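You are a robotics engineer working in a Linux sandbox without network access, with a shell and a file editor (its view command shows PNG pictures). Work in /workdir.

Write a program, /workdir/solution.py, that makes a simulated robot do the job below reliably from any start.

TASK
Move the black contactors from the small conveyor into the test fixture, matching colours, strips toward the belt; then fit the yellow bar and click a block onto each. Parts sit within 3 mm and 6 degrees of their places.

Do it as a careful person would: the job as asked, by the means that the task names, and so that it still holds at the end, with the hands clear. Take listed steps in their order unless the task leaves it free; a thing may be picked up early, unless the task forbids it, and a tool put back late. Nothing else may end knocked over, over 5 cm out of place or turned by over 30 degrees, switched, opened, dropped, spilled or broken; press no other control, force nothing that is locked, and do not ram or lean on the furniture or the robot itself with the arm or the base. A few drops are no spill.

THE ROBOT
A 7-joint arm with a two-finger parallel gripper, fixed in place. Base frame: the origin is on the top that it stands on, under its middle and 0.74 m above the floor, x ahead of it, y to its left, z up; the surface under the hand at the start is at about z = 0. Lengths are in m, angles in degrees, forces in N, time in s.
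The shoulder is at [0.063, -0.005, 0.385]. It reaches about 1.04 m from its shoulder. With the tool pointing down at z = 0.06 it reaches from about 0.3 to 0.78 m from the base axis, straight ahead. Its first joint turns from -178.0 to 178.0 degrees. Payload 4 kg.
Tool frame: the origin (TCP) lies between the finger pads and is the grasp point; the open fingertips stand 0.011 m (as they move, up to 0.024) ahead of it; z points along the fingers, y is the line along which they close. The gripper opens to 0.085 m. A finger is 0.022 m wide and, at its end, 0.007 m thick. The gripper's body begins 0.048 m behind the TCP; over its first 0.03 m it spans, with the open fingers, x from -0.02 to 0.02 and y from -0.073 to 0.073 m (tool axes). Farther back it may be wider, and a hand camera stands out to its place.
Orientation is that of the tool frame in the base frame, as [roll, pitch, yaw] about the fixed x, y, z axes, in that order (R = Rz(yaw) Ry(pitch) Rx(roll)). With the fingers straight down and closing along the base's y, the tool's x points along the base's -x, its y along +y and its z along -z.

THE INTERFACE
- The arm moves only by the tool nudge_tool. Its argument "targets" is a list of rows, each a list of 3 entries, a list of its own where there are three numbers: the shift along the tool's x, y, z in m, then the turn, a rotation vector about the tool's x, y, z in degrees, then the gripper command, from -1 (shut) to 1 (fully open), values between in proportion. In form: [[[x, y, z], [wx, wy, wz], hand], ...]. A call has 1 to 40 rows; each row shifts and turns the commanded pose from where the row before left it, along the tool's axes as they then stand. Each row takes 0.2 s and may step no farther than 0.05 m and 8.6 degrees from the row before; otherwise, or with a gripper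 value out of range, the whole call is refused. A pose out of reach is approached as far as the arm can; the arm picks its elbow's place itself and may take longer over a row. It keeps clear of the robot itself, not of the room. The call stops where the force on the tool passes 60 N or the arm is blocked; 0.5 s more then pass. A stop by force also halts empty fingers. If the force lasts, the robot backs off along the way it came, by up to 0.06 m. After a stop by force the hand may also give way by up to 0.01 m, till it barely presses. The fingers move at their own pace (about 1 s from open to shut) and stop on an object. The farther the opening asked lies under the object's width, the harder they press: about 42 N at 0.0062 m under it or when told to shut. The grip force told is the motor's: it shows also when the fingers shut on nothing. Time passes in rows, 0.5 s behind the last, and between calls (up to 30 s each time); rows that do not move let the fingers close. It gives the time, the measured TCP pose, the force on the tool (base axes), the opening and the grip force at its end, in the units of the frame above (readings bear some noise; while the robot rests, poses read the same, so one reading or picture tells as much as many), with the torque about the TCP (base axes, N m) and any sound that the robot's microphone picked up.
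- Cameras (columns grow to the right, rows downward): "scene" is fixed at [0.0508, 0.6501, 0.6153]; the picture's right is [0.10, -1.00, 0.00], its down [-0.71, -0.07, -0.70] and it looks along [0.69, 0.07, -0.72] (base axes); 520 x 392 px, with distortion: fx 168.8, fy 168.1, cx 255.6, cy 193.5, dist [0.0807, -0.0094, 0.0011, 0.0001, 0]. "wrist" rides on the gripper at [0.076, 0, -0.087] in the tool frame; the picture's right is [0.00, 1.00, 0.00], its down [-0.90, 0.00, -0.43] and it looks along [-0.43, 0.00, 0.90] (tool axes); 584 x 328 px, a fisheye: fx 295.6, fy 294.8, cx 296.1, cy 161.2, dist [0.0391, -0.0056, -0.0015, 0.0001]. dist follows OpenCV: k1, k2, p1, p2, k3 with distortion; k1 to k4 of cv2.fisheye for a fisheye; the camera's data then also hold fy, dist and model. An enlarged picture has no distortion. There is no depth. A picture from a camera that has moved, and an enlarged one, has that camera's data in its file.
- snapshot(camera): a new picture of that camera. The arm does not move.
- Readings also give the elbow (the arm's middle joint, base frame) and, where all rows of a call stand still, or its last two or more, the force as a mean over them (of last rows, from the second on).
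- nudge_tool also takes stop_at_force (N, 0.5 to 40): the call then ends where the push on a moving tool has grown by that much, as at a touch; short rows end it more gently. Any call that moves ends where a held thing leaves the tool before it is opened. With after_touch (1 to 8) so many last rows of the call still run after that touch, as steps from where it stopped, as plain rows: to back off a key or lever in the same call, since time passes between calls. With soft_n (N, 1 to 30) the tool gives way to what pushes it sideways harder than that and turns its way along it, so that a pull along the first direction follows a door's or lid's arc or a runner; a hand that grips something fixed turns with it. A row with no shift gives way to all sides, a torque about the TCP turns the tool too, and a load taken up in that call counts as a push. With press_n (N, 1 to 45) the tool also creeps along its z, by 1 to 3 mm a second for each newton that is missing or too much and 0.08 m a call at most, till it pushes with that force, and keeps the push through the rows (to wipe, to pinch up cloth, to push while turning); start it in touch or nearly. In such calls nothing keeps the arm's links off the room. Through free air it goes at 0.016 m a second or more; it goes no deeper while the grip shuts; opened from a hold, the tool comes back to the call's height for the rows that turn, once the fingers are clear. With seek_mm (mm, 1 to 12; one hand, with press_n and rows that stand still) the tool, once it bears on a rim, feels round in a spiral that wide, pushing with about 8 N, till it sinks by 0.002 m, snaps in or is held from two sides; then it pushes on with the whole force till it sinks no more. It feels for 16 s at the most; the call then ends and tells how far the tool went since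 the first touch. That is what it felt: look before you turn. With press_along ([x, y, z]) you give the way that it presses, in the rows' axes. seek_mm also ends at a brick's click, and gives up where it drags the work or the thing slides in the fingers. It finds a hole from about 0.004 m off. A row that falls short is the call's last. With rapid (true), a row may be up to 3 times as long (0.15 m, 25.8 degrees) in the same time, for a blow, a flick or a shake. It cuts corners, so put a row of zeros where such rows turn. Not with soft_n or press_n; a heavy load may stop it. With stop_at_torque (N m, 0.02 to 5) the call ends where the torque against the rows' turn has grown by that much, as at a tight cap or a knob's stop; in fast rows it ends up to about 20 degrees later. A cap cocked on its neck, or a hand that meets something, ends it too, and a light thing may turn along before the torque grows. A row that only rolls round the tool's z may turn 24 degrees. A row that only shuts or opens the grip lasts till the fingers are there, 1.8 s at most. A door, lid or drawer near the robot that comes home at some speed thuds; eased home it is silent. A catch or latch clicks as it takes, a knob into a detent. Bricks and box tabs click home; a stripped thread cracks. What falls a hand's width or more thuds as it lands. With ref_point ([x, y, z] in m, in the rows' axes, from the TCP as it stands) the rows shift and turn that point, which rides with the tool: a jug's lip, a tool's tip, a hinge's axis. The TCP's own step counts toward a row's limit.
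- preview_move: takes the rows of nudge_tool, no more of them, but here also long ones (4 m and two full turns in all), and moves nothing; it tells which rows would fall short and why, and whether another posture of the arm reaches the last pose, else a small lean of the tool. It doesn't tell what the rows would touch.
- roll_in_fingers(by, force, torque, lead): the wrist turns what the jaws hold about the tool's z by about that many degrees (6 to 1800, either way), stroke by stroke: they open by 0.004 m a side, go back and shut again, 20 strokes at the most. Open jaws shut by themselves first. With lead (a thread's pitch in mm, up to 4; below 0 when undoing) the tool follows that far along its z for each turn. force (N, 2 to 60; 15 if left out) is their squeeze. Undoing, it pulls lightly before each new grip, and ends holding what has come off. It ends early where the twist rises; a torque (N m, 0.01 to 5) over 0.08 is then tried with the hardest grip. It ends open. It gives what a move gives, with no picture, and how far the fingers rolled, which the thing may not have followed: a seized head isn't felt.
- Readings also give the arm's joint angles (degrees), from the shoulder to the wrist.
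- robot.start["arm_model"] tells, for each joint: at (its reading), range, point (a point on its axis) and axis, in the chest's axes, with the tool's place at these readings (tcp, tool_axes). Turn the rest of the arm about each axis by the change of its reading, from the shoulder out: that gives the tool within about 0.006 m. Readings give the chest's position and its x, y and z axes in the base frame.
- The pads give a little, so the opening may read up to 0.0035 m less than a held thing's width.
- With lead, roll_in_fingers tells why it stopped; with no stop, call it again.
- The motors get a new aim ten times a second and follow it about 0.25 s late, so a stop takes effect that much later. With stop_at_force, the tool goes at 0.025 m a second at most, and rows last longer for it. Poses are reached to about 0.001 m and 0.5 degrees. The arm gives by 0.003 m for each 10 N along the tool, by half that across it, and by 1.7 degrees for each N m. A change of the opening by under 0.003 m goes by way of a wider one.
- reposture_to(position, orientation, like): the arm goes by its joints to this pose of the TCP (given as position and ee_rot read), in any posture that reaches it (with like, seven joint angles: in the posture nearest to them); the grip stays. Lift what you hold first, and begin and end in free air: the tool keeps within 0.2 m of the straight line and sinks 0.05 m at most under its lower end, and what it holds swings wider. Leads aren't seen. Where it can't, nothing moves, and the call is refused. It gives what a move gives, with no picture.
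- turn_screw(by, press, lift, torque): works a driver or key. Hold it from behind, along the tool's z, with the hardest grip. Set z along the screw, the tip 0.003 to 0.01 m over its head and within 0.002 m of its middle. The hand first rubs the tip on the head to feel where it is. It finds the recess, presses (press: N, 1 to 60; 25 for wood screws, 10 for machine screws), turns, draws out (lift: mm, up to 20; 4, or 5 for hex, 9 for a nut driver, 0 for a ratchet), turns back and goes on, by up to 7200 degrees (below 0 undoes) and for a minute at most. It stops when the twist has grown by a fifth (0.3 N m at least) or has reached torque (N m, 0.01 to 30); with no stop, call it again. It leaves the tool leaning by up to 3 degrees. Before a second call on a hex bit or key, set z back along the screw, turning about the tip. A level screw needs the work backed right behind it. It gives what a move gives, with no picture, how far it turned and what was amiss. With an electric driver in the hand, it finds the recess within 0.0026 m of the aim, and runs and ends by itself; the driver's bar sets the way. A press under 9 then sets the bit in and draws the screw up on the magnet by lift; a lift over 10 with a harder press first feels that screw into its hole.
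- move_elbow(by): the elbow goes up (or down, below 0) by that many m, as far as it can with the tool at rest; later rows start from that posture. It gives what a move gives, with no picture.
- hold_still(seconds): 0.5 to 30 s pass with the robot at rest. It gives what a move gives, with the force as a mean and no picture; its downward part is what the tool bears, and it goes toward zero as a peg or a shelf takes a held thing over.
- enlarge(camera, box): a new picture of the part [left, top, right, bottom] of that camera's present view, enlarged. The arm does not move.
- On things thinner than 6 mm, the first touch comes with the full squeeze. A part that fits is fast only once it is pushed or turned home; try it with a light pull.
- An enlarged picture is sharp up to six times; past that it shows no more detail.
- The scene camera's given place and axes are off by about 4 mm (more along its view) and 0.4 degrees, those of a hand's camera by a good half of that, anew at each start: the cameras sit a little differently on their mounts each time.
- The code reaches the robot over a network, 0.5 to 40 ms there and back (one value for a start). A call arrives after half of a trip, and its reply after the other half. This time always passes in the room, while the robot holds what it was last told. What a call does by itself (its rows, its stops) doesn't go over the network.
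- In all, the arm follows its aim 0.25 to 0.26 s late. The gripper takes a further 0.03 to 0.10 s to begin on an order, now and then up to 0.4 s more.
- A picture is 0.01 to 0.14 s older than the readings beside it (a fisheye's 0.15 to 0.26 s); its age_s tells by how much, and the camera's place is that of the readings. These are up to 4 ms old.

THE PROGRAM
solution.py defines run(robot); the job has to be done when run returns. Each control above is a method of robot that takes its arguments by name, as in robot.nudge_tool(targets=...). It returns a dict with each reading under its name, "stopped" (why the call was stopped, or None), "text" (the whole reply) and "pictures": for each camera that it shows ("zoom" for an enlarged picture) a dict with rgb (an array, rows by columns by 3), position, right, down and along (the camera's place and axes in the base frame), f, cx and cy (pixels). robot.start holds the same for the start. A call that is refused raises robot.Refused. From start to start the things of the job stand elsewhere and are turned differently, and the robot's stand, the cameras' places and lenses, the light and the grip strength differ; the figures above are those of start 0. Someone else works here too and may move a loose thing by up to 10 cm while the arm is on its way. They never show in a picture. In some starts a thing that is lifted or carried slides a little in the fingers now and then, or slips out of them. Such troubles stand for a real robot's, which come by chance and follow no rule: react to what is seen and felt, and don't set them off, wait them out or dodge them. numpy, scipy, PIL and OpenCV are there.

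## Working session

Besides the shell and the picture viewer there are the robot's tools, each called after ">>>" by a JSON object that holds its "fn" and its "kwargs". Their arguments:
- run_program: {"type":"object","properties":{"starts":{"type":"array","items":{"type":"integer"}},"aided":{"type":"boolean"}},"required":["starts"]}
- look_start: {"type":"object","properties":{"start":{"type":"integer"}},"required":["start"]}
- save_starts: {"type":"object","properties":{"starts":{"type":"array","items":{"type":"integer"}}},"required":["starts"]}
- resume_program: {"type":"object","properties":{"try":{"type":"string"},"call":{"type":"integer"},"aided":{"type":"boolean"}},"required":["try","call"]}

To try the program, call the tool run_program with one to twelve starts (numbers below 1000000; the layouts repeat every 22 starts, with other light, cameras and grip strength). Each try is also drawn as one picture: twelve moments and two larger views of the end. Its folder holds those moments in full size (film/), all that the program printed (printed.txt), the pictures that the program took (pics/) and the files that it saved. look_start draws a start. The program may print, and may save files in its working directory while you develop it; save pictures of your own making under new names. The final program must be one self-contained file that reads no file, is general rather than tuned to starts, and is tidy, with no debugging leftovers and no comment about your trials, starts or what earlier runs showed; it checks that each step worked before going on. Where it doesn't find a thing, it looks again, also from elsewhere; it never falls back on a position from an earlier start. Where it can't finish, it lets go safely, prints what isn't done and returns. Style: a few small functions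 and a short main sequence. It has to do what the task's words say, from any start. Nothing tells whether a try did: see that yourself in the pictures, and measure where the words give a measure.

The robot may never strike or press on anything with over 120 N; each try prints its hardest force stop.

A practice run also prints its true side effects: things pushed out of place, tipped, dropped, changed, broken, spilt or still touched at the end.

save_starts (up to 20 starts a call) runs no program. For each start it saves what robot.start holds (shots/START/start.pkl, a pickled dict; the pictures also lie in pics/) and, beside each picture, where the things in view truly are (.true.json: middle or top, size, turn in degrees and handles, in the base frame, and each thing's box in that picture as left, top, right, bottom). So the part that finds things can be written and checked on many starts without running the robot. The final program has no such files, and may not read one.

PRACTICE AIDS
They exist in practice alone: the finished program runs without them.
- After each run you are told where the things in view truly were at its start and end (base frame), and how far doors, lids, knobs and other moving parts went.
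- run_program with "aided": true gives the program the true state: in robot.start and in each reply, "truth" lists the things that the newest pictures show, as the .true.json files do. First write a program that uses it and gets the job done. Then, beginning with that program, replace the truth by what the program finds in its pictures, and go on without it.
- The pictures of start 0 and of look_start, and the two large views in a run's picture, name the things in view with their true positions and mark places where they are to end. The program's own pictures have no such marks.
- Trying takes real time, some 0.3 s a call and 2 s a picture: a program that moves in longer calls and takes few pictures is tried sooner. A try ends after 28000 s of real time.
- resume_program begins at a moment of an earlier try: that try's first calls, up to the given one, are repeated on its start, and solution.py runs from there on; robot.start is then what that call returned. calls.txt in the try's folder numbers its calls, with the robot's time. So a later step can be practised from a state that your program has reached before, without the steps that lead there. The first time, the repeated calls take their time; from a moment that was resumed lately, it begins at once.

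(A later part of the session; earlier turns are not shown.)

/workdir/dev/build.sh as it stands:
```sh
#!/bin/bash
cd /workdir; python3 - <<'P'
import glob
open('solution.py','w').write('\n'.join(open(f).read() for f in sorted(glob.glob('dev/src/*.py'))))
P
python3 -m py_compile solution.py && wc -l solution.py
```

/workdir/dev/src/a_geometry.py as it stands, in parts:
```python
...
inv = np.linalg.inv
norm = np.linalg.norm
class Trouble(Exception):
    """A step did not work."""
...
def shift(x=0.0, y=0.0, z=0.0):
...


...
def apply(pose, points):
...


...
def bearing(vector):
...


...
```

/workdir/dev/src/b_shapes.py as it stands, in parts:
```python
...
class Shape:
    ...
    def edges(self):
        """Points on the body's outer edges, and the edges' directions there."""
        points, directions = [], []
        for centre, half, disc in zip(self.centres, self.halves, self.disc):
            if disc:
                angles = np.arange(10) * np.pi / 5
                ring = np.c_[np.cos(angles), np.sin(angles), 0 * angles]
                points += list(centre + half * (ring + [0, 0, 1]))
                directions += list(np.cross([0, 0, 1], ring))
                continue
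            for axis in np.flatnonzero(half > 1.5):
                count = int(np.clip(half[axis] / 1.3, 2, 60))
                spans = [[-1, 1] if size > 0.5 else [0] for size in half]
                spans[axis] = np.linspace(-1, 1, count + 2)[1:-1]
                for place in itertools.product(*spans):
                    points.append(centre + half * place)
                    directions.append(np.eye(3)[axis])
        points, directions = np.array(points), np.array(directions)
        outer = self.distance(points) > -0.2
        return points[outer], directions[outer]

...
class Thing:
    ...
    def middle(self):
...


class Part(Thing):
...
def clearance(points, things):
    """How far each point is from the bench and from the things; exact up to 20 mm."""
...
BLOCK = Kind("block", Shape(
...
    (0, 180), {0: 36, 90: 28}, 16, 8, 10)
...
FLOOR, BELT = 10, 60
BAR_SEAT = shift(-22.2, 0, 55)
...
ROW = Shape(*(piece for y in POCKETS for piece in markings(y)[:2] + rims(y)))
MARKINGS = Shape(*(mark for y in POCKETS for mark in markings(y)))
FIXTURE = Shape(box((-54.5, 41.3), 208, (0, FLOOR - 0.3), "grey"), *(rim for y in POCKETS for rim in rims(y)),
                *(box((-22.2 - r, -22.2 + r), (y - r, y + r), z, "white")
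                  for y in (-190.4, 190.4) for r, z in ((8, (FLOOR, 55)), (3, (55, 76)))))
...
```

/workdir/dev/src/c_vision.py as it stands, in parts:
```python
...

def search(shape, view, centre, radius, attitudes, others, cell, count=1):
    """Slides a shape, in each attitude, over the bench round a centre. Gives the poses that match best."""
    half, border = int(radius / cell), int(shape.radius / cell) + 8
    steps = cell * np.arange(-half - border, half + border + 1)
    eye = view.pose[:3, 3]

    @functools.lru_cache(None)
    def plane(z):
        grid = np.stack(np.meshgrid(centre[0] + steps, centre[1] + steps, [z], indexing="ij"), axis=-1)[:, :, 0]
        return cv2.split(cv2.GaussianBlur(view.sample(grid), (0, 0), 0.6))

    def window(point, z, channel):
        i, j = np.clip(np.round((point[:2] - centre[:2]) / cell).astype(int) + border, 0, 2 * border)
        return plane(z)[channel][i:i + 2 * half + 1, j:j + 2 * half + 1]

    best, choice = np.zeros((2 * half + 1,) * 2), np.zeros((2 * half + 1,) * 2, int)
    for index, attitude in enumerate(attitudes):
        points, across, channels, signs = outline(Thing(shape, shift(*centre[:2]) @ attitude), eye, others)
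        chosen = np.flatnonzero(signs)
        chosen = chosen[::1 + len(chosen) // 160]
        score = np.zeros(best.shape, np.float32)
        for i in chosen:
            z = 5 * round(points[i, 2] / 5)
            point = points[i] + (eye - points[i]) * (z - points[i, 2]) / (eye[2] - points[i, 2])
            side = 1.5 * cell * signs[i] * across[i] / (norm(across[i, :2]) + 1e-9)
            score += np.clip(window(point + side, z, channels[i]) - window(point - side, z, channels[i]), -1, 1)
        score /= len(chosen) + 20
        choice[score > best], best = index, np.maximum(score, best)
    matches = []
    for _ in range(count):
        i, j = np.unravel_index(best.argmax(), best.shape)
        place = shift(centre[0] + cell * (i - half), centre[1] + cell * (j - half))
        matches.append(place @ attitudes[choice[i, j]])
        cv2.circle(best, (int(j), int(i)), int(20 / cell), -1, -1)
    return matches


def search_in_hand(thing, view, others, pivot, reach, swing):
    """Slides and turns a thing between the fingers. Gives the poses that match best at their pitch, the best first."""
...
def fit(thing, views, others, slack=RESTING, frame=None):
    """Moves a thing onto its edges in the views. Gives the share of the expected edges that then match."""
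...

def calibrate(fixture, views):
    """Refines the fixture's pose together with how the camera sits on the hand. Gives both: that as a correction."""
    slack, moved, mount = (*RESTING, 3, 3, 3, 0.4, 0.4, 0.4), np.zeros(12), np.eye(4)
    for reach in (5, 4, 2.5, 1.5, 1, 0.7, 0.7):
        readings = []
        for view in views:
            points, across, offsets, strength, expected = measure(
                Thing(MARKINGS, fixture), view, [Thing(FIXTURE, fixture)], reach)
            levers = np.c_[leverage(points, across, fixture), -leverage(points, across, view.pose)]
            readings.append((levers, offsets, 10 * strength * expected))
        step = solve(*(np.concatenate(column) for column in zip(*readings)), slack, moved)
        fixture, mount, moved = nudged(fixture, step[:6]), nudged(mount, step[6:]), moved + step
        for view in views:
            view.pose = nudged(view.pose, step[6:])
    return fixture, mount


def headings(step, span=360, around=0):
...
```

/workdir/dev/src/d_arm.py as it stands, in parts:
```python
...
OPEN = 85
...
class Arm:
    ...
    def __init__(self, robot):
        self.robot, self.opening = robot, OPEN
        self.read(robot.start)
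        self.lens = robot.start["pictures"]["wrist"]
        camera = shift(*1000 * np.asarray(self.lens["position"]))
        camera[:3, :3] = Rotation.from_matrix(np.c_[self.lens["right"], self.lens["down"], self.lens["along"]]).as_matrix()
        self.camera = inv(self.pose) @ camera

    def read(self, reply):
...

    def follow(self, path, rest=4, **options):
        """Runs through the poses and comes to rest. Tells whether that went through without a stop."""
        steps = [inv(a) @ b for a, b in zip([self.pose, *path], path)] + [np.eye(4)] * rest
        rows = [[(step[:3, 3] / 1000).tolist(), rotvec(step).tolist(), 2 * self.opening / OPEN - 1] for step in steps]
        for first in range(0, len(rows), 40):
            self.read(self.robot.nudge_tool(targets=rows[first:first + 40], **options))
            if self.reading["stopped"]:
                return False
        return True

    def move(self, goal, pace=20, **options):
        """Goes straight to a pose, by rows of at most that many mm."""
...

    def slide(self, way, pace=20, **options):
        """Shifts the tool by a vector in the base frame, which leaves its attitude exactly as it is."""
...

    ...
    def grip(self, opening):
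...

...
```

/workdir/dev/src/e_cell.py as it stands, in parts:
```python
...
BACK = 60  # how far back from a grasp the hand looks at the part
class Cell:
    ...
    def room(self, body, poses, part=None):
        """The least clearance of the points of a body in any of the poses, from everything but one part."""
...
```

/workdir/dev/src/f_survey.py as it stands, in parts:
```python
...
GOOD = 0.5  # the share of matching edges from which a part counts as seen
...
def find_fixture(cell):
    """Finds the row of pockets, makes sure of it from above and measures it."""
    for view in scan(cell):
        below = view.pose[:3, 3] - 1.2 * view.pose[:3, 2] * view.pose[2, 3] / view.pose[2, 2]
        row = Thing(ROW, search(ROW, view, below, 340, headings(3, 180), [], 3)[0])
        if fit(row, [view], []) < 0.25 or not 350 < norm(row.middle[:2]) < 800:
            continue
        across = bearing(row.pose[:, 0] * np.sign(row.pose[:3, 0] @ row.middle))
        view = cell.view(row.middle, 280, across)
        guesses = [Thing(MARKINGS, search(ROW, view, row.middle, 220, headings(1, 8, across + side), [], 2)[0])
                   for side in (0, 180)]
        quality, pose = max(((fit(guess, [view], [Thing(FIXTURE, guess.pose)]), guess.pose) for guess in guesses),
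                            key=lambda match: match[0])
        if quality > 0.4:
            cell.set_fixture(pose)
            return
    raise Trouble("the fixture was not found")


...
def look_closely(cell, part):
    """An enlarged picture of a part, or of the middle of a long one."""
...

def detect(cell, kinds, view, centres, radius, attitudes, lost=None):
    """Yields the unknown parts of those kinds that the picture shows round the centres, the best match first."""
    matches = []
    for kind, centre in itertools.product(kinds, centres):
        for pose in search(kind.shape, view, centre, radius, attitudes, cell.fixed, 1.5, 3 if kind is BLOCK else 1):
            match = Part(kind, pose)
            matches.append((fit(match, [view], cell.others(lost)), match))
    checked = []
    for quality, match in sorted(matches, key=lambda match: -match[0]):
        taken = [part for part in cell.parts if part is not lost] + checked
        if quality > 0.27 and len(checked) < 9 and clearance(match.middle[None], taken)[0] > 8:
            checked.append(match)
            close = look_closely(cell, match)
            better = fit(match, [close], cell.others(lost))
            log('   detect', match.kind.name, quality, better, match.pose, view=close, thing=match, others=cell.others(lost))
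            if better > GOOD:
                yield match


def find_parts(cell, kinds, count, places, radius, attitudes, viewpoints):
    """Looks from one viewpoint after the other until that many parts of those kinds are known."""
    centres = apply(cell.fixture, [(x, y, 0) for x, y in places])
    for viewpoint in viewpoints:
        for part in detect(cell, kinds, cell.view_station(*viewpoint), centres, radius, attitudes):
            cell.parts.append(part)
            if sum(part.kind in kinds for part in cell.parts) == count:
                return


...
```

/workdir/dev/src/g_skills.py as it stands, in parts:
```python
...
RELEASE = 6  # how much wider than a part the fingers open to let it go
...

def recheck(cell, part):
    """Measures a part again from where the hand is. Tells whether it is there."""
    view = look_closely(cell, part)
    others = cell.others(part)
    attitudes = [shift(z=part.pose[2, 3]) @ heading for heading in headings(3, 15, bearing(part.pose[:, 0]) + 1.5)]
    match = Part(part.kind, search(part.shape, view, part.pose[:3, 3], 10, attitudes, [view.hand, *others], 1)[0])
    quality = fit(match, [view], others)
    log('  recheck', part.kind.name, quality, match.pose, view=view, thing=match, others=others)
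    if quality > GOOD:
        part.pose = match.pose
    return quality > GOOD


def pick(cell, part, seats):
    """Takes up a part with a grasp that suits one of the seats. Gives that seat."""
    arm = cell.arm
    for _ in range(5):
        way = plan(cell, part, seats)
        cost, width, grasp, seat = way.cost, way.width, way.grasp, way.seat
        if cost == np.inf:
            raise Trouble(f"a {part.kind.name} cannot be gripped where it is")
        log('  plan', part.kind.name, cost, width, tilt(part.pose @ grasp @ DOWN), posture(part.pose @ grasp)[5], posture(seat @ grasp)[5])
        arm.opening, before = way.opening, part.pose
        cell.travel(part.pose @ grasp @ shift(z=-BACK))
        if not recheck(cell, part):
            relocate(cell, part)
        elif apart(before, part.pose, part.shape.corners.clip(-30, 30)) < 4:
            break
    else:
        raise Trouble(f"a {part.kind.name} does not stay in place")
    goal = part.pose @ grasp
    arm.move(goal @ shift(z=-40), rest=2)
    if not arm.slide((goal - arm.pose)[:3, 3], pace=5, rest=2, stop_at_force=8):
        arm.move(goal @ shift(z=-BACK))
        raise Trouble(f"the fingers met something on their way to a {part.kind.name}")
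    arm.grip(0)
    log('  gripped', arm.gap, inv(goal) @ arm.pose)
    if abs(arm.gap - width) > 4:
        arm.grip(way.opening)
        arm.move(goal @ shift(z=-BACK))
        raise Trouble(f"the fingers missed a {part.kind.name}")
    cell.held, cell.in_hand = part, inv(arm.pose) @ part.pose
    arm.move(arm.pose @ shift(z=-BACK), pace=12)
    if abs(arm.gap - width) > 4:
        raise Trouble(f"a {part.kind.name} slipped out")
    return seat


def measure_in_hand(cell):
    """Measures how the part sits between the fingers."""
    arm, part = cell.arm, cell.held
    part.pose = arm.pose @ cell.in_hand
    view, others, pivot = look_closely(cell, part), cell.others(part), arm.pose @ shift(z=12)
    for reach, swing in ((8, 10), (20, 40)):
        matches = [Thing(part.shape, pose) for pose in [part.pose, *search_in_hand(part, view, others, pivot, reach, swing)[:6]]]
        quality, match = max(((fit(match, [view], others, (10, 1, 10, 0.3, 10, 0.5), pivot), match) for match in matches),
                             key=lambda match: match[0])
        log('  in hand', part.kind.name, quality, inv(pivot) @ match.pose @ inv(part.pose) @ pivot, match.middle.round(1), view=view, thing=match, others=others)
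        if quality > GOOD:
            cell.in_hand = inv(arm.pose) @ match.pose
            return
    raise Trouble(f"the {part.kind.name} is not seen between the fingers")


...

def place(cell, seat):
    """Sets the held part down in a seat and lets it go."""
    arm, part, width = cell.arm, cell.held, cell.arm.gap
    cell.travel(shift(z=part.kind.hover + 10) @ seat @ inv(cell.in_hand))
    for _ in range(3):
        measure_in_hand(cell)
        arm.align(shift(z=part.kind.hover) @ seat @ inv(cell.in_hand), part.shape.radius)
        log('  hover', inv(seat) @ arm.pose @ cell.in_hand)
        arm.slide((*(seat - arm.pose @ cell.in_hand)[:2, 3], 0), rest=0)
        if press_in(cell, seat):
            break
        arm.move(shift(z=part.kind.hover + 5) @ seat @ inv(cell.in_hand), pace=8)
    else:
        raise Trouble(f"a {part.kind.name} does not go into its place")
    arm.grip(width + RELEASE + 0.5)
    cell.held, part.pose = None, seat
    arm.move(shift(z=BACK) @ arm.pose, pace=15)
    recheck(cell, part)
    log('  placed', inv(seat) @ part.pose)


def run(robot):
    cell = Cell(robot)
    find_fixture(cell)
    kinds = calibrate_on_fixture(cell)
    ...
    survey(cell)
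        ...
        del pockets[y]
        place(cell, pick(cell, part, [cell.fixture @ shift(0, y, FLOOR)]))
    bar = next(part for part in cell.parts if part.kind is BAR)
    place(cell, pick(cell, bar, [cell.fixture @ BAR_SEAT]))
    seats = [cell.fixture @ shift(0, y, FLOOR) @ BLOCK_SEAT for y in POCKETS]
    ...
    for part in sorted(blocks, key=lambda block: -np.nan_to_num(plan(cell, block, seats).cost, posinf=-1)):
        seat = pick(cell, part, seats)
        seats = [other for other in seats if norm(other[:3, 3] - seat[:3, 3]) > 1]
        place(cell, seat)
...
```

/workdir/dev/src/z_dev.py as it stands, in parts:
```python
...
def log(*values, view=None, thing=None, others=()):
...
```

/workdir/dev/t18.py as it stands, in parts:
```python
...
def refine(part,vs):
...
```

View /workdir/dev/a.png

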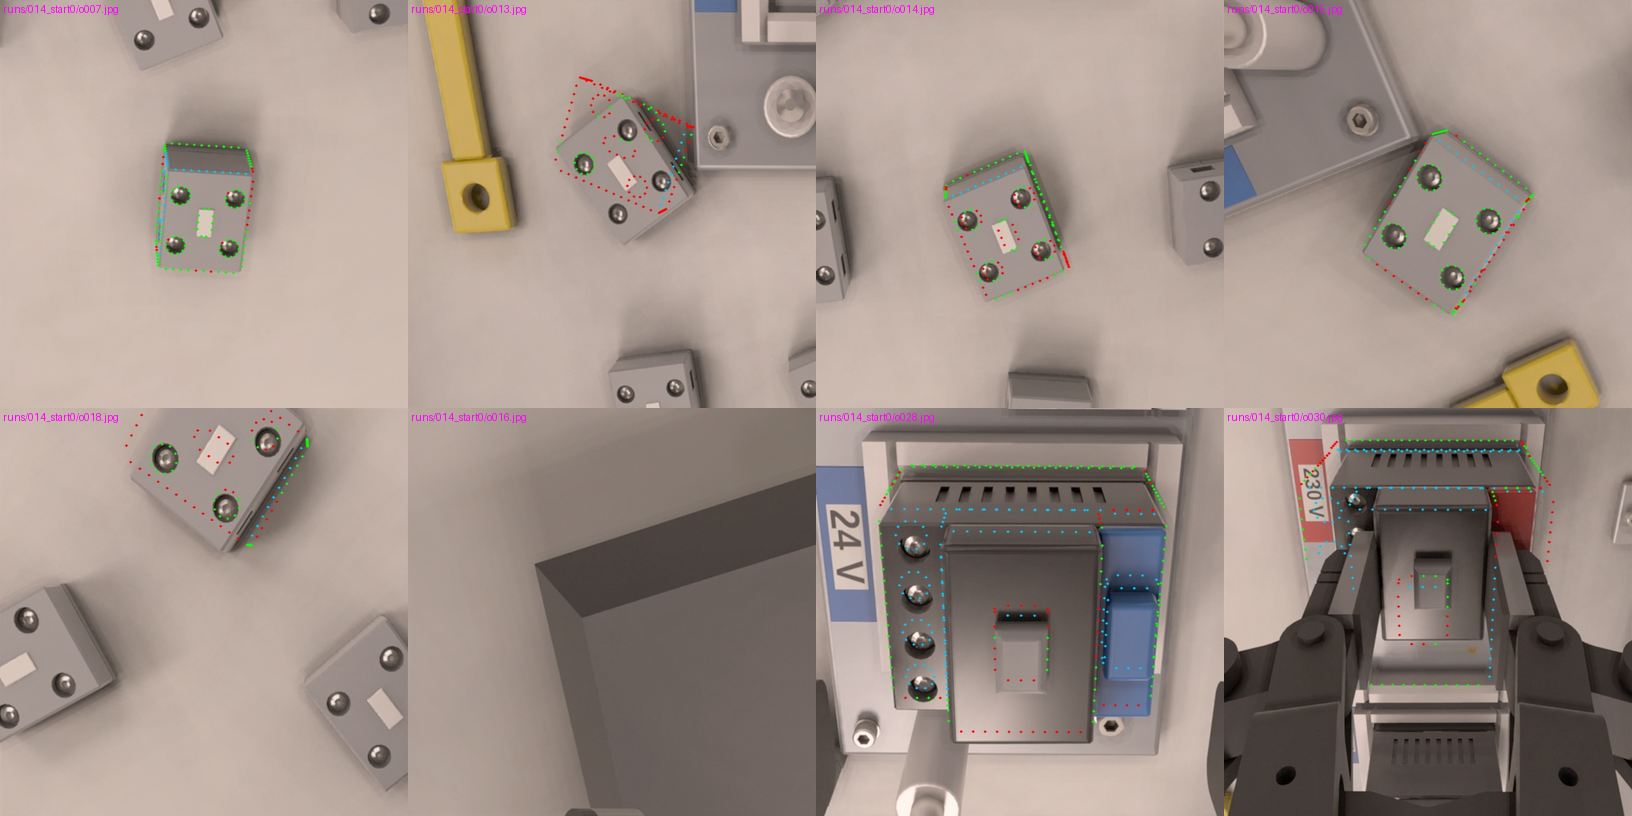

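```bash
cd /workdir; python3 - <<'E'
p='dev/src/b_shapes.py'; s=open(p).read()
s=s.replace("angles = np.arange(10) * np.pi / 5","angles = np.arange(14) * np.pi / 7").replace("np.clip(half[axis] / 1.3, 2, 60)","np.clip(half[axis] / 1.3, 4, 60)")
open(p,'w').write(s)
p='dev/src/c_vision.py'; s=open(p).read()
a=s.index("def search(shape"); b=s.index("    half, border =")
s=s[:a]+'''def search(shape, view, centre, radius, attitudes, cell, count=1, seen_with=(), clear_of=()):
    """Slides a shape, in each attitude, over the bench round a centre. Gives the poses that match best.

    Some things may be named that are in the picture with it at the centre, and some that leave it no room."""
'''+s[b:]
s=s.replace("shift(*centre[:2]) @ attitude), eye, others)","shift(*centre[:2]) @ attitude), eye, seen_with)")
s=s.replace('''    matches = []
    for _ in range(count):
''','''    offsets = cell * (np.indices(best.shape).reshape(2, -1).T - half)
    middles = np.c_[centre[:2] + offsets, np.full(best.size, apply(attitudes[0], shape.middle)[2])]
    best[clearance(middles, clear_of).reshape(best.shape) < 4] = 0
    matches = []
    for _ in range(count):
''')
s=s.replace("int(20 / cell), -1, -1)","int(min(20, radius / 4) / cell), -1, -1)")
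s=s.replace('''def calibrate(''','''def best_fit(shape, poses, views, others, *options):
    """Fits a shape from each of the poses. Gives the best match and its pose."""
    things = [Thing(shape, pose) for pose in poses]
    qualities = [fit(thing, views, others, *options) for thing in things]
    return max(qualities), things[np.argmax(qualities)].pose


def calibrate(''')
open(p,'w').write(s)

p='dev/src/f_survey.py'; s=open(p).read()
s=s.replace("headings(3, 180), [], 3)[0]","headings(3, 180), 3)[0]")
a=s.index("        guesses = ["); b=s.index("        if quality > 0.4:")
s=s[:a]+'''        guesses = [search(ROW, view, row.middle, 220, headings(1, 8, across + side), 2)[0] for side in (0, 180)]
        quality, pose = max((best_fit(MARKINGS, [guess], [view], [Thing(FIXTURE, guess)]) for guess in guesses),
                            key=lambda match: match[0])
        log('  fixture', quality, pose)
'''+s[b:]
a=s.index("def detect("); b=s.index("def find_parts(")
s=s[:a]+'''def refine(cell, part, others, span):
    """Measures an upright part that is about where it was thought, turned within the span. Tells whether it is there."""
    view, yaw = look_closely(cell, part), bearing(part.pose[:, 0])
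    attitudes = [shift(z=part.pose[2, 3]) @ heading for heading in headings(max(2, span / 36), span, yaw)]
    poses = search(part.shape, view, part.pose[:3, 3], 12, attitudes, 0.8, 2, seen_with=[view.hand, *others])
    quality, pose = best_fit(part.shape, [part.pose, *poses], [view], others)
    log('   refine', part.kind.name, quality, pose, view=view, thing=Thing(part.shape, pose), others=others)
    if quality > GOOD:
        part.pose = pose
    return quality > GOOD


def detect(cell, kinds, view, centres, radius, attitudes, lost=None):
    """Yields the unknown parts of those kinds that the picture shows round the centres, the best match first."""
    matches, others = [], cell.others(lost)
    for kind, centre in itertools.product(kinds, centres):
        for pose in search(kind.shape, view, centre, radius, attitudes, 1.5, 3 if kind is BLOCK else 1, clear_of=others):
            match = Part(kind, pose)
            matches.append((fit(match, [view], others), match))
    checked = []
    for quality, match in sorted(matches, key=lambda match: -match[0]):
        if quality > 0.25 and len(checked) < 9 and clearance(match.middle[None], others + checked)[0] > 8:
            checked.append(match)
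            if refine(cell, match, cell.others(lost), 180 if match.kind is BLOCK else 12):
                yield match


'''+s[b:]
open(p,'w').write(s)

p='dev/src/g_skills.py'; s=open(p).read()
a=s.index("def recheck("); b=s.index("def pick(")
s=s[:a]+s[b:]
s=s.replace("if not recheck(cell, part):","if not refine(cell, part, cell.others(part), 12):").replace("    recheck(cell, part)\n","    refine(cell, part, cell.others(part), 12)\n")
a=s.index("        matches = [Thing(part.shape, pose) for pose in [part.pose"); b=s.index("    raise Trouble(f\"the {part.kind.name} is not seen")
s=s[:a]+'''        poses = [part.pose, *search_in_hand(part, view, others, pivot, reach, swing)[:5]]
        quality, pose = best_fit(part.shape, poses, [view], others, (10, 1, 10, 0.3, 10, 0.5), pivot)
        log('  in hand', part.kind.name, quality, inv(pivot) @ pose @ inv(part.pose) @ pivot, view=view, thing=Thing(part.shape, pose), others=others)
        if quality > GOOD:
            cell.in_hand = inv(arm.pose) @ pose
            return
'''+s[b:]
s=s.replace('''    cell.held, cell.in_hand = part, inv(arm.pose) @ part.pose
    arm.move(arm.pose @ shift(z=-BACK), pace=12)
    if abs(arm.gap - width) > 4:
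        raise Trouble(f"a {part.kind.name} slipped out")
''','''    cell.held, cell.in_hand, arm.holds = part, inv(arm.pose) @ part.pose, arm.gap
    cell.in_hand[1, 3] = inv(grasp)[1, 3]
    arm.move(arm.pose @ shift(z=-BACK), pace=12)
''')
s=s.replace("    arm.grip(width + RELEASE + 0.5)\n","    arm.holds = None\n    arm.grip(width + RELEASE + 0.5)\n")
a=s.index("def run(robot):")
s=s[:a]+'''def transfer(cell, part, seats):
    try:
        seat = pick(cell, part, seats)
        place(cell, seat)
        return seat
    except Trouble as trouble:
        log('TROUBLE', trouble, cell.arm.pose)
        print('TROUBLE', trouble)
        arm = cell.arm
        where = arm.pose[:3, 3] * [1, 1, 0] + [0, 0, 30]
        arm.holds, cell.held = None, None
        arm.grip(max(arm.gap + 8, 30)); arm.slide((0, 0, 50)); arm.slide((0, 0, 10))
        arm.opening = OPEN
        cell.parts.remove(part)
        for facing in (-90, -190):
            view = cell.view(where, 200, bearing(cell.fixture[:, 0]) + facing)
            log('   lost', [(x['name'][:4], x['centre'], x['yaw'], x['tilt']) for x in _TRUTH if norm(np.array(x['centre'][:2]) * 1000 - where[:2]) < 90], view=view, thing=part)
        return seats[0]


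'''+s[a:]
s=s.replace("place(cell, pick(cell, part, [cell.fixture @ shift(0, y, FLOOR)]))","transfer(cell, part, [cell.fixture @ shift(0, y, FLOOR)])").replace("place(cell, pick(cell, bar, [cell.fixture @ BAR_SEAT]))","transfer(cell, bar, [cell.fixture @ BAR_SEAT])")
s=s.replace("        seat = pick(cell, part, seats)\n        seats = [other","        seat = transfer(cell, part, seats)\n        seats = [other").replace("> 1]\n        place(cell, seat)\n","> 1]\n")
open(p,'w').write(s)

p='dev/src/d_arm.py'; s=open(p).read()
s=s.replace("self.robot, self.opening = robot, OPEN\n","self.robot, self.opening = robot, OPEN\n        self.holds = None  # the gap between the fingers while they hold a part\n")
s=s.replace('''            if self.reading["stopped"]:
''','''            if self.holds and abs(self.gap - self.holds) > 4:
                raise Trouble("a part slipped out of the fingers")
            if self.reading["stopped"]:
''')
open(p,'w').write(s)
E
dev/build.sh; cat > dev/brief.sh <<'E'
#!/bin/bash
# condensed log of a run
cut -c1-${W:-190} /workdir/runs/$1/log.txt | grep -v " part \|force on the tool changed" | sed 's/contactor//g;s/TRUE-EST/d/;s/  */ /g'
E
chmod +x dev/brief.sh
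```

```text
995 solution.py
```

>>> {"fn": "run_program", "kwargs": {"starts": [0,1], "aided": true}}

```text
start 0: the program ran to its end; ended at 507 s after 204 calls; force stops 0; side effects: none; picture: runs/015_start0/film.png
truly, at the start (base frame, m): low volt contactor middle [0.42, 0.341, 0.091], turned -89.0 degrees; mini contactor middle [0.42, 0.423, 0.091], turned -91.0 degrees; low volt contactor middle [0.421, 0.496, 0.091], turned 96.0 degrees; mini contactor middle [0.424, 0.567, 0.091], turned -89.0 degrees; mini contactor middle [0.419, 0.705, 0.091], turned 87.0 degrees; clamping bar middle [0.147, 0.511, 0.013], turned -86.0 degrees; auxiliary block middle [0.213, 0.33, 0.012], turned -56.0 degrees; auxiliary block middle [0.219, 0.249, 0.012], turned -83.0 degrees; auxiliary block middle [0.36, 0.262, 0.012], turned 9.0 degrees; auxiliary block middle [0.303, 0.181, 0.012], turned -93.0 degrees; auxiliary block middle [0.286, 0.255, 0.012], turned -67.0 degrees; leaflet middle [0.587, 0.531, 0.243], turned -92.0 degrees
truly, at the end (base frame, m): low volt contactor middle [0.29, 0.608, 0.041], turned -90.0 degrees; mini contactor middle [0.29, 0.679, 0.041], turned -90.0 degrees; low volt contactor middle [0.29, 0.398, 0.041], turned -90.0 degrees; mini contactor middle [0.29, 0.538, 0.041], turned -90.0 degrees; mini contactor middle [0.438, 0.706, 0.097], turned 81.0 degrees; clamping bar middle [0.267, 0.538, 0.067], turned -90.0 degrees; auxiliary block middle [0.29, 0.608, 0.079], turned -90.0 degrees; auxiliary block middle [0.29, 0.538, 0.079], turned -90.0 degrees; auxiliary block middle [0.29, 0.398, 0.079], turned 90.0 degrees; auxiliary block middle [0.29, 0.466, 0.022], turned -83.0 degrees; auxiliary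 block middle [0.286, 0.255, 0.012], turned -67.0 degrees; leaflet middle [0.587, 0.531, 0.243], turned -92.0 degrees
TROUBLE a part slipped out of the fingers

start 1: the program ran to its end; ended at 479 s after 202 calls; force stops 0; side effects: none; picture: runs/015_start1/film.png
truly, at the start (base frame, m): low volt contactor middle [0.538, -0.056, 0.091], turned -134.0 degrees; mini contactor middle [0.596, 0.002, 0.091], turned -137.0 degrees; low volt contactor middle [0.663, 0.067, 0.091], turned 49.0 degrees; mini contactor middle [0.712, 0.118, 0.091], turned -134.0 degrees; mini contactor middle [0.773, 0.176, 0.091], turned 42.0 degrees; clamping bar middle [0.552, 0.292, 0.013], turned -138.0 degrees; auxiliary block middle [0.353, 0.114, 0.012], turned -136.0 degrees; auxiliary block middle [0.255, 0.134, 0.012], turned -113.0 degrees; auxiliary block middle [0.38, 0.033, 0.012], turned -41.0 degrees; auxiliary block middle [0.434, -0.035, 0.012], turned -140.0 degrees; auxiliary block middle [0.473, -0.153, 0.012], turned -130.0 degrees; contact carrier middle [0.2, -0.316, 0.017], turned -133.0 degrees; copper coil middle [0.14, -0.256, 0.012], turned -130.0 degrees; upper housing middle [0.14, -0.419, 0.018], turned -138.0 degrees; magnet core middle [0.087, -0.203, 0.015], turned -139.0 degrees; lower housing middle [0.02, -0.291, 0.023], turned -132.0 degrees
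truly, at the end (base frame, m): low volt contactor middle [0.635, 0.224, 0.041], turned -135.0 degrees; mini contactor middle [0.684, 0.275, 0.041], turned -135.0 degrees; low volt contactor middle [0.486, 0.077, 0.041], turned -135.0 degrees; mini contactor middle [0.586, 0.175, 0.041], turned -135.0 degrees; mini contactor middle [0.773, 0.181, 0.091], turned 42.0 degrees; clamping bar middle [0.57, 0.191, 0.067], turned -135.0 degrees; auxiliary block middle [0.353, 0.114, 0.012], turned -134.0 degrees; auxiliary block middle [0.486, 0.077, 0.079], turned 45.0 degrees; auxiliary block middle [0.684, 0.275, 0.079], turned 45.0 degrees; auxiliary block middle [0.635, 0.224, 0.079], turned -135.0 degrees; auxiliary block middle [0.539, 0.125, 0.022], turned -135.0 degrees; leaflet middle [0.784, -0.045, 0.243], turned -135.0 degrees
TROUBLE a part slipped out of the fingers
TROUBLE a part slipped out of the fingers
```

```bash
cd /workdir && ls && ls dev dev/src && cat dev/build.sh dev/brief.sh dev/exp.sh && cat dev/src/a_geometry.py dev/src/b_shapes.py
```

```text
__pycache__
dev
pics
runs
shots
solution.py
start0
dev:
D.py
a.png
b.png
brief.sh
build.sh
c.png
e1.py
exp.sh
geo.py
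lib0.py
lib1.py
m.py
m0.npy
m_scene0.png
m_scene1.png
m_wrist0.png
m_wrist1.png
mont.py
src
t1.py
t10.py
t11.py
t12.py
t13.py
t14.py
t15.py
t16.py
t17.py
t18.py
t2.py
t3.py
t4.py
t5.py
t6.py
t7.py
t8.py
t9.py

dev/src:
a_geometry.py
b_shapes.py
c_vision.py
d_arm.py
e_cell.py
f_survey.py
g_skills.py
z_dev.py
#!/bin/bash
cd /workdir; python3 - <<'P'
import glob
open('solution.py','w').write('\n'.join(open(f).read() for f in sorted(glob.glob('dev/src/*.py'))))
P
python3 -m py_compile solution.py && wc -l solution.py
#!/bin/bash
# condensed log of a run
cut -c1-${W:-190} /workdir/runs/$1/log.txt | grep -v " part \|force on the tool changed" | sed 's/contactor//g;s/TRUE-EST/d/;s/  */ /g'
#!/bin/bash
# usage: exp.sh file  -> solution.py = sources + file (defining run) + harness
cd /workdir; cat dev/src/[a-y]_*.py "$1" dev/src/z_dev.py > solution.py; python3 -m py_compile solution.py
"""Loads the contactors from the belt into the test fixture, fits the clamping bar and clicks on the blocks.

Lengths are in mm and angles in degrees; poses are 4 x 4 matrices in the base frame.
"""
import functools
import itertools
from dataclasses import dataclass

import cv2
import numpy as np
from scipy.spatial.transform import Rotation

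inv = np.linalg.inv
norm = np.linalg.norm


class Trouble(Exception):
    """A step did not work."""


# ---------------------------------------------------------------- poses

def shift(x=0.0, y=0.0, z=0.0):
    pose = np.eye(4)
    pose[:3, 3] = x, y, z
    return pose


def turn(x=0.0, y=0.0, z=0.0):
    pose = np.eye(4)
    pose[:3, :3] = cv2.Rodrigues(np.radians([x, y, z]))[0]
    return pose


def rotvec(pose):
    return Rotation.from_matrix(pose[:3, :3]).as_rotvec(degrees=True)


def apply(pose, points):
    return np.asarray(points, float) @ pose[:3, :3].T + pose[:3, 3]


def nudged(pose, step):
    """The pose after a shift and a turn (six numbers) in its own axes."""
    return pose @ shift(*step[:3]) @ turn(*step[3:])


def tilt(pose):
    """How far the z axis of a pose is from straight up."""
    return np.degrees(np.arccos(np.clip(pose[2, 2], -1, 1)))


def apart(first, second, points):
    """How far the points move at most from one pose to the other."""
    return norm(apply(first, points) - apply(second, points), axis=1).max()


def bearing(vector):
    return np.degrees(np.arctan2(vector[1], vector[0]))


def wrap(angle):
    return (angle + 180) % 360 - 180


# ---------------------------------------------------------------- shapes

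# How a colour ranks in each picture channel: brightness, redness, blueness, and red or blue.
COLOURS = {"black": (0, 0, 0, 0), "grey": (1, 0, 0, 0), "bench": (2, 0, 0, 0), "white": (3, 0, 0, 0),
           "red": (1, 9, 0, 0), "blue": (1, 0, 9, 0), "yellow": (1, 0, -9, 0), "label": (1, 0, 0, 9)}


def box(x, y, z, colour, disc=False):
    """A box from its three ranges, where a single number spans from minus to plus."""
    ranges = [(-r, r) if np.isscalar(r) else sorted(r) for r in (x, y, z)]
    return *np.transpose(ranges), COLOURS[colour], disc


def spot(x, y, z, radius, colour):
    """A round mark or hole on a face that looks up."""
    return box((x - radius, x + radius), (y - radius, y + radius), (z - 0.1, z + 0.05), colour, disc=True)


class Shape:
    """A rigid body made of coloured boxes."""

    def __init__(self, *boxes):
        self.low, self.high, self.colour, self.disc = (np.array(column) for column in zip(*boxes))
        self.centres, self.halves = (self.high + self.low) / 2, (self.high - self.low) / 2
        self.corners = np.array(list(itertools.product(*zip(self.low.min(0), self.high.max(0)))))
        self.middle = self.corners.mean(0)
        self.radius = norm(self.corners[0] - self.middle)

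    def distance(self, points):
        """How far each point is from the body; negative inside it."""
        over = np.abs(points[:, None] - self.centres) - self.halves
        return (norm(np.maximum(over, 0), axis=2) + np.minimum(over.max(2), 0)).min(1)

    def cast(self, eye, points):
        """Where the rays from the eye to the points first meet the body (1 at the point), and its colour there."""
        rays = (points - eye)[:, None] + 1e-9
        ends = (self.low - eye) / rays, (self.high - eye) / rays
        enter, leave = np.minimum(*ends).max(2), np.maximum(*ends).min(2)
        hit = (enter < leave) & (enter > 0)
        if self.disc.any():
            offsets = eye + enter[:, self.disc, None] * rays - self.centres[self.disc]
            hit[:, self.disc] &= norm(offsets[..., :2], axis=2) < self.halves[self.disc, 0]
        enter = np.where(hit, enter, np.inf)
        return enter.min(1), self.colour[enter.argmin(1)]

    def edges(self):
        """Points on the body's outer edges, and the edges' directions there."""
        points, directions = [], []
        for centre, half, disc in zip(self.centres, self.halves, self.disc):
            if disc:
                angles = np.arange(14) * np.pi / 7
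                ring = np.c_[np.cos(angles), np.sin(angles), 0 * angles]
                points += list(centre + half * (ring + [0, 0, 1]))
                directions += list(np.cross([0, 0, 1], ring))
                continue
            for axis in np.flatnonzero(half > 1.5):
                count = int(np.clip(half[axis] / 1.3, 4, 60))
                spans = [[-1, 1] if size > 0.5 else [0] for size in half]
                spans[axis] = np.linspace(-1, 1, count + 2)[1:-1]
                for place in itertools.product(*spans):
                    points.append(centre + half * place)
                    directions.append(np.eye(3)[axis])
        points, directions = np.array(points), np.array(directions)
        outer = self.distance(points) > -0.2
        return points[outer], directions[outer]

    def skin(self):
        """Points spread over the body's surface, for judging its clearance."""
        points = []
        for centre, half in zip(self.centres, self.halves):
            if half.min() > 0.5:
                spacing = np.clip(1.2 * half.min(), 6, 16)
                grid = np.array(list(itertools.product(*(np.linspace(-1, 1, 2 + int(2 * h / spacing)) for h in half))))
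                points += list(centre + half * grid[np.abs(grid).max(1) == 1])
        return np.array(points)


@dataclass(eq=False)
class Thing:
    shape: Shape
    pose: np.ndarray

    @property
    def middle(self):
        return apply(self.pose, self.shape.middle)


class Part(Thing):
    def __init__(self, kind, pose):
        super().__init__(kind.shape, pose)
        self.kind = kind


def clearance(points, things):
    """How far each point is from the bench and from the things; exact up to 20 mm."""
    gaps = points[:, 2].copy()
    for thing in things:
        local = apply(inv(thing.pose), points)
        near = (np.abs(local - thing.shape.middle) < thing.shape.corners[-1] - thing.shape.middle + 20).all(1)
        if near.any():
            gaps[near] = np.minimum(gaps[near], thing.shape.distance(local[near]))
    return gaps


# The parts stand on their origin, with y along the fixture's row and x toward the belt once they are in place.

@dataclass(eq=False)
class Kind:
    """A kind of part and how it is gripped."""
    name: str
    shape: Shape
    turns: tuple  # the turns about z that leave it looking the same
    widths: dict  # its width between the fingers, by their turn about z
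    pivot: float  # the height at which the pads bear
    depth: float  # how far the fingertips go beyond that
    hover: float  # from how high over its seat it is lowered in


def contactor(colour, *extras):
    return Shape(box(28.9, 22.4, (0, 12), "black"), box(28.5, 22, (12, 44), "black"), box(14.9, 22, (44, 56.8), "black"),
                 box(5, 7, (56.8, 61), "grey"), box((15.6, 28.4), 22.1, (44, 46.4), colour),
                 box((-15.2, -15), 19, (47, 55.5), "white"),
                 *(spot(-22.3, y, 44, 3.1, "black") for y in (-16.5, -5.5, 5.5, 16.5)), *extras)


RED = Kind("red contactor", contactor("red"), (0,), {90: 58, 0: 45}, 32, 12, 16)
BLUE = Kind("blue contactor", contactor("blue", box((17, 27), 9, (46.3, 52.7), "blue")), (0,), {90: 58, 0: 45}, 32, 12, 16)
BLOCK = Kind("block", Shape(
    box(14, 18, (0, 24.1), "grey"), box(2.4, 5, (24.1, 25), "white"),
    *(spot(x, y, 24.1, 3.2, "black") for x in (-9, 9) for y in (-9, 9)),
    *(box((13.9 * s, 14.1 * s), (5.5 * t, 12.5 * t), (10, 16), "black") for s in (-1, 1) for t in (-1, 1))),
    (0, 180), {0: 36, 90: 28}, 16, 8, 10)
BAR = Kind("bar", Shape(
    box(5.4, 179, (0, 9.9), "yellow"), box(5.5, 19.7, (9.9, 24.8), "black"),
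    *(box(9.9, (179 * s, 201 * s), (0, 9.9), "yellow") for s in (-1, 1))),
    (0, 180), {90: 12}, 21, 5, 25)

# The fixture's frame lies on the bench under its middle pocket.
POCKETS = (-140, -70, 0, 70, 140)
FLOOR, BELT = 10, 60
BAR_SEAT = shift(-22.2, 0, 55)
BLOCK_SEAT = shift(z=57)


def markings(y):
    return [box((-53.45, -40), (y - 22.15, y + 22.15), (FLOOR, FLOOR + 0.2), "label"),
            box((-51.3, -42), (y - 12.2, y + 12.2), (FLOOR + 0.2, FLOOR + 0.4), "white"),
            *(spot(18.1, y + side, FLOOR - 0.2, 1.9, "yellow") for side in (-11.1, 11.1))]


def rims(y):
    return [*(box((30 * s, 37.9 * s), (y - 31.35, y + 31.35), (FLOOR, 22), "white") for s in (-1, 1)),
            *(box(30, (y + 23.5 * s, y + 31.35 * s), (FLOOR, 22), "white") for s in (-1, 1))]


ROW = Shape(*(piece for y in POCKETS for piece in markings(y)[:2] + rims(y)))
MARKINGS = Shape(*(mark for y in POCKETS for mark in markings(y)))
FIXTURE = Shape(box((-54.5, 41.3), 208, (0, FLOOR - 0.3), "grey"), *(rim for y in POCKETS for rim in rims(y)),
                *(box((-22.2 - r, -22.2 + r), (y - r, y + r), z, "white")
                  for y in (-190.4, 190.4) for r, z in ((8, (FLOOR, 55)), (3, (55, 76)))))
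CONVEYOR = Shape(box((88, 174), (-276, 300), (0, 54), "white"), box((96, 166), (-274, 300), (54, BELT), "black"),
                 box((88, 96), (-243, 300), (54, 66), "white"), box((166, 174), (-243, 300), (54, 66), "white"),
                 box((86, 175), (-252, -243), (54, 86), "white"), box((174, 186), (-240, -226), (54, 78), "black"),
                 box((78, 182), (250, 400), (0, 150), "white"), box((198, 420), 235, (0, 110), "bench"))
LEAFLET, LEAFLET_POSE = Shape(box((0, 60), 235, (0, 340), "bench")), shift(198, 0, 110) @ turn(y=35)
STAND = Shape(box((-90, 121), (-130, 222), (68, 101), "black"), box((-90, 121), 110, (0, 68), "grey"),
              box((5, 115), 55, (101, 440), "white"), box((-75, 5), (130, 210), (101, 900), "black"))


def fingertip(opening):
    """How far the fingertips stand ahead of the TCP."""
    return np.sqrt(57.15 ** 2 - (opening / 2 - 5.5) ** 2) - 32.5


@functools.lru_cache(None)
def hand(opening):
    tip, pad = fingertip(opening), opening / 2
    fingers = [box(x, (side * pad, side * (pad + thick)), (tip - back, tip - front), "black")
               for side in (-1, 1) for x, thick, back, front in ((11, 7, 38, 0), (14, 14, 42, 18), (14, 23, 46, 32), (20, 31, 70, 43))]
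    return Shape(*fingers, box(20, max(pad + 31, 64), (-100, -48), "black"), box(38, 42, (-150, -62), "black"),
                 box((38, 102), 25, (-130, -72), "black"), box((-66, -38), 28, (-130, -76), "black"),
                 box((-46, 95), 46, (-310, -140), "white"))
```

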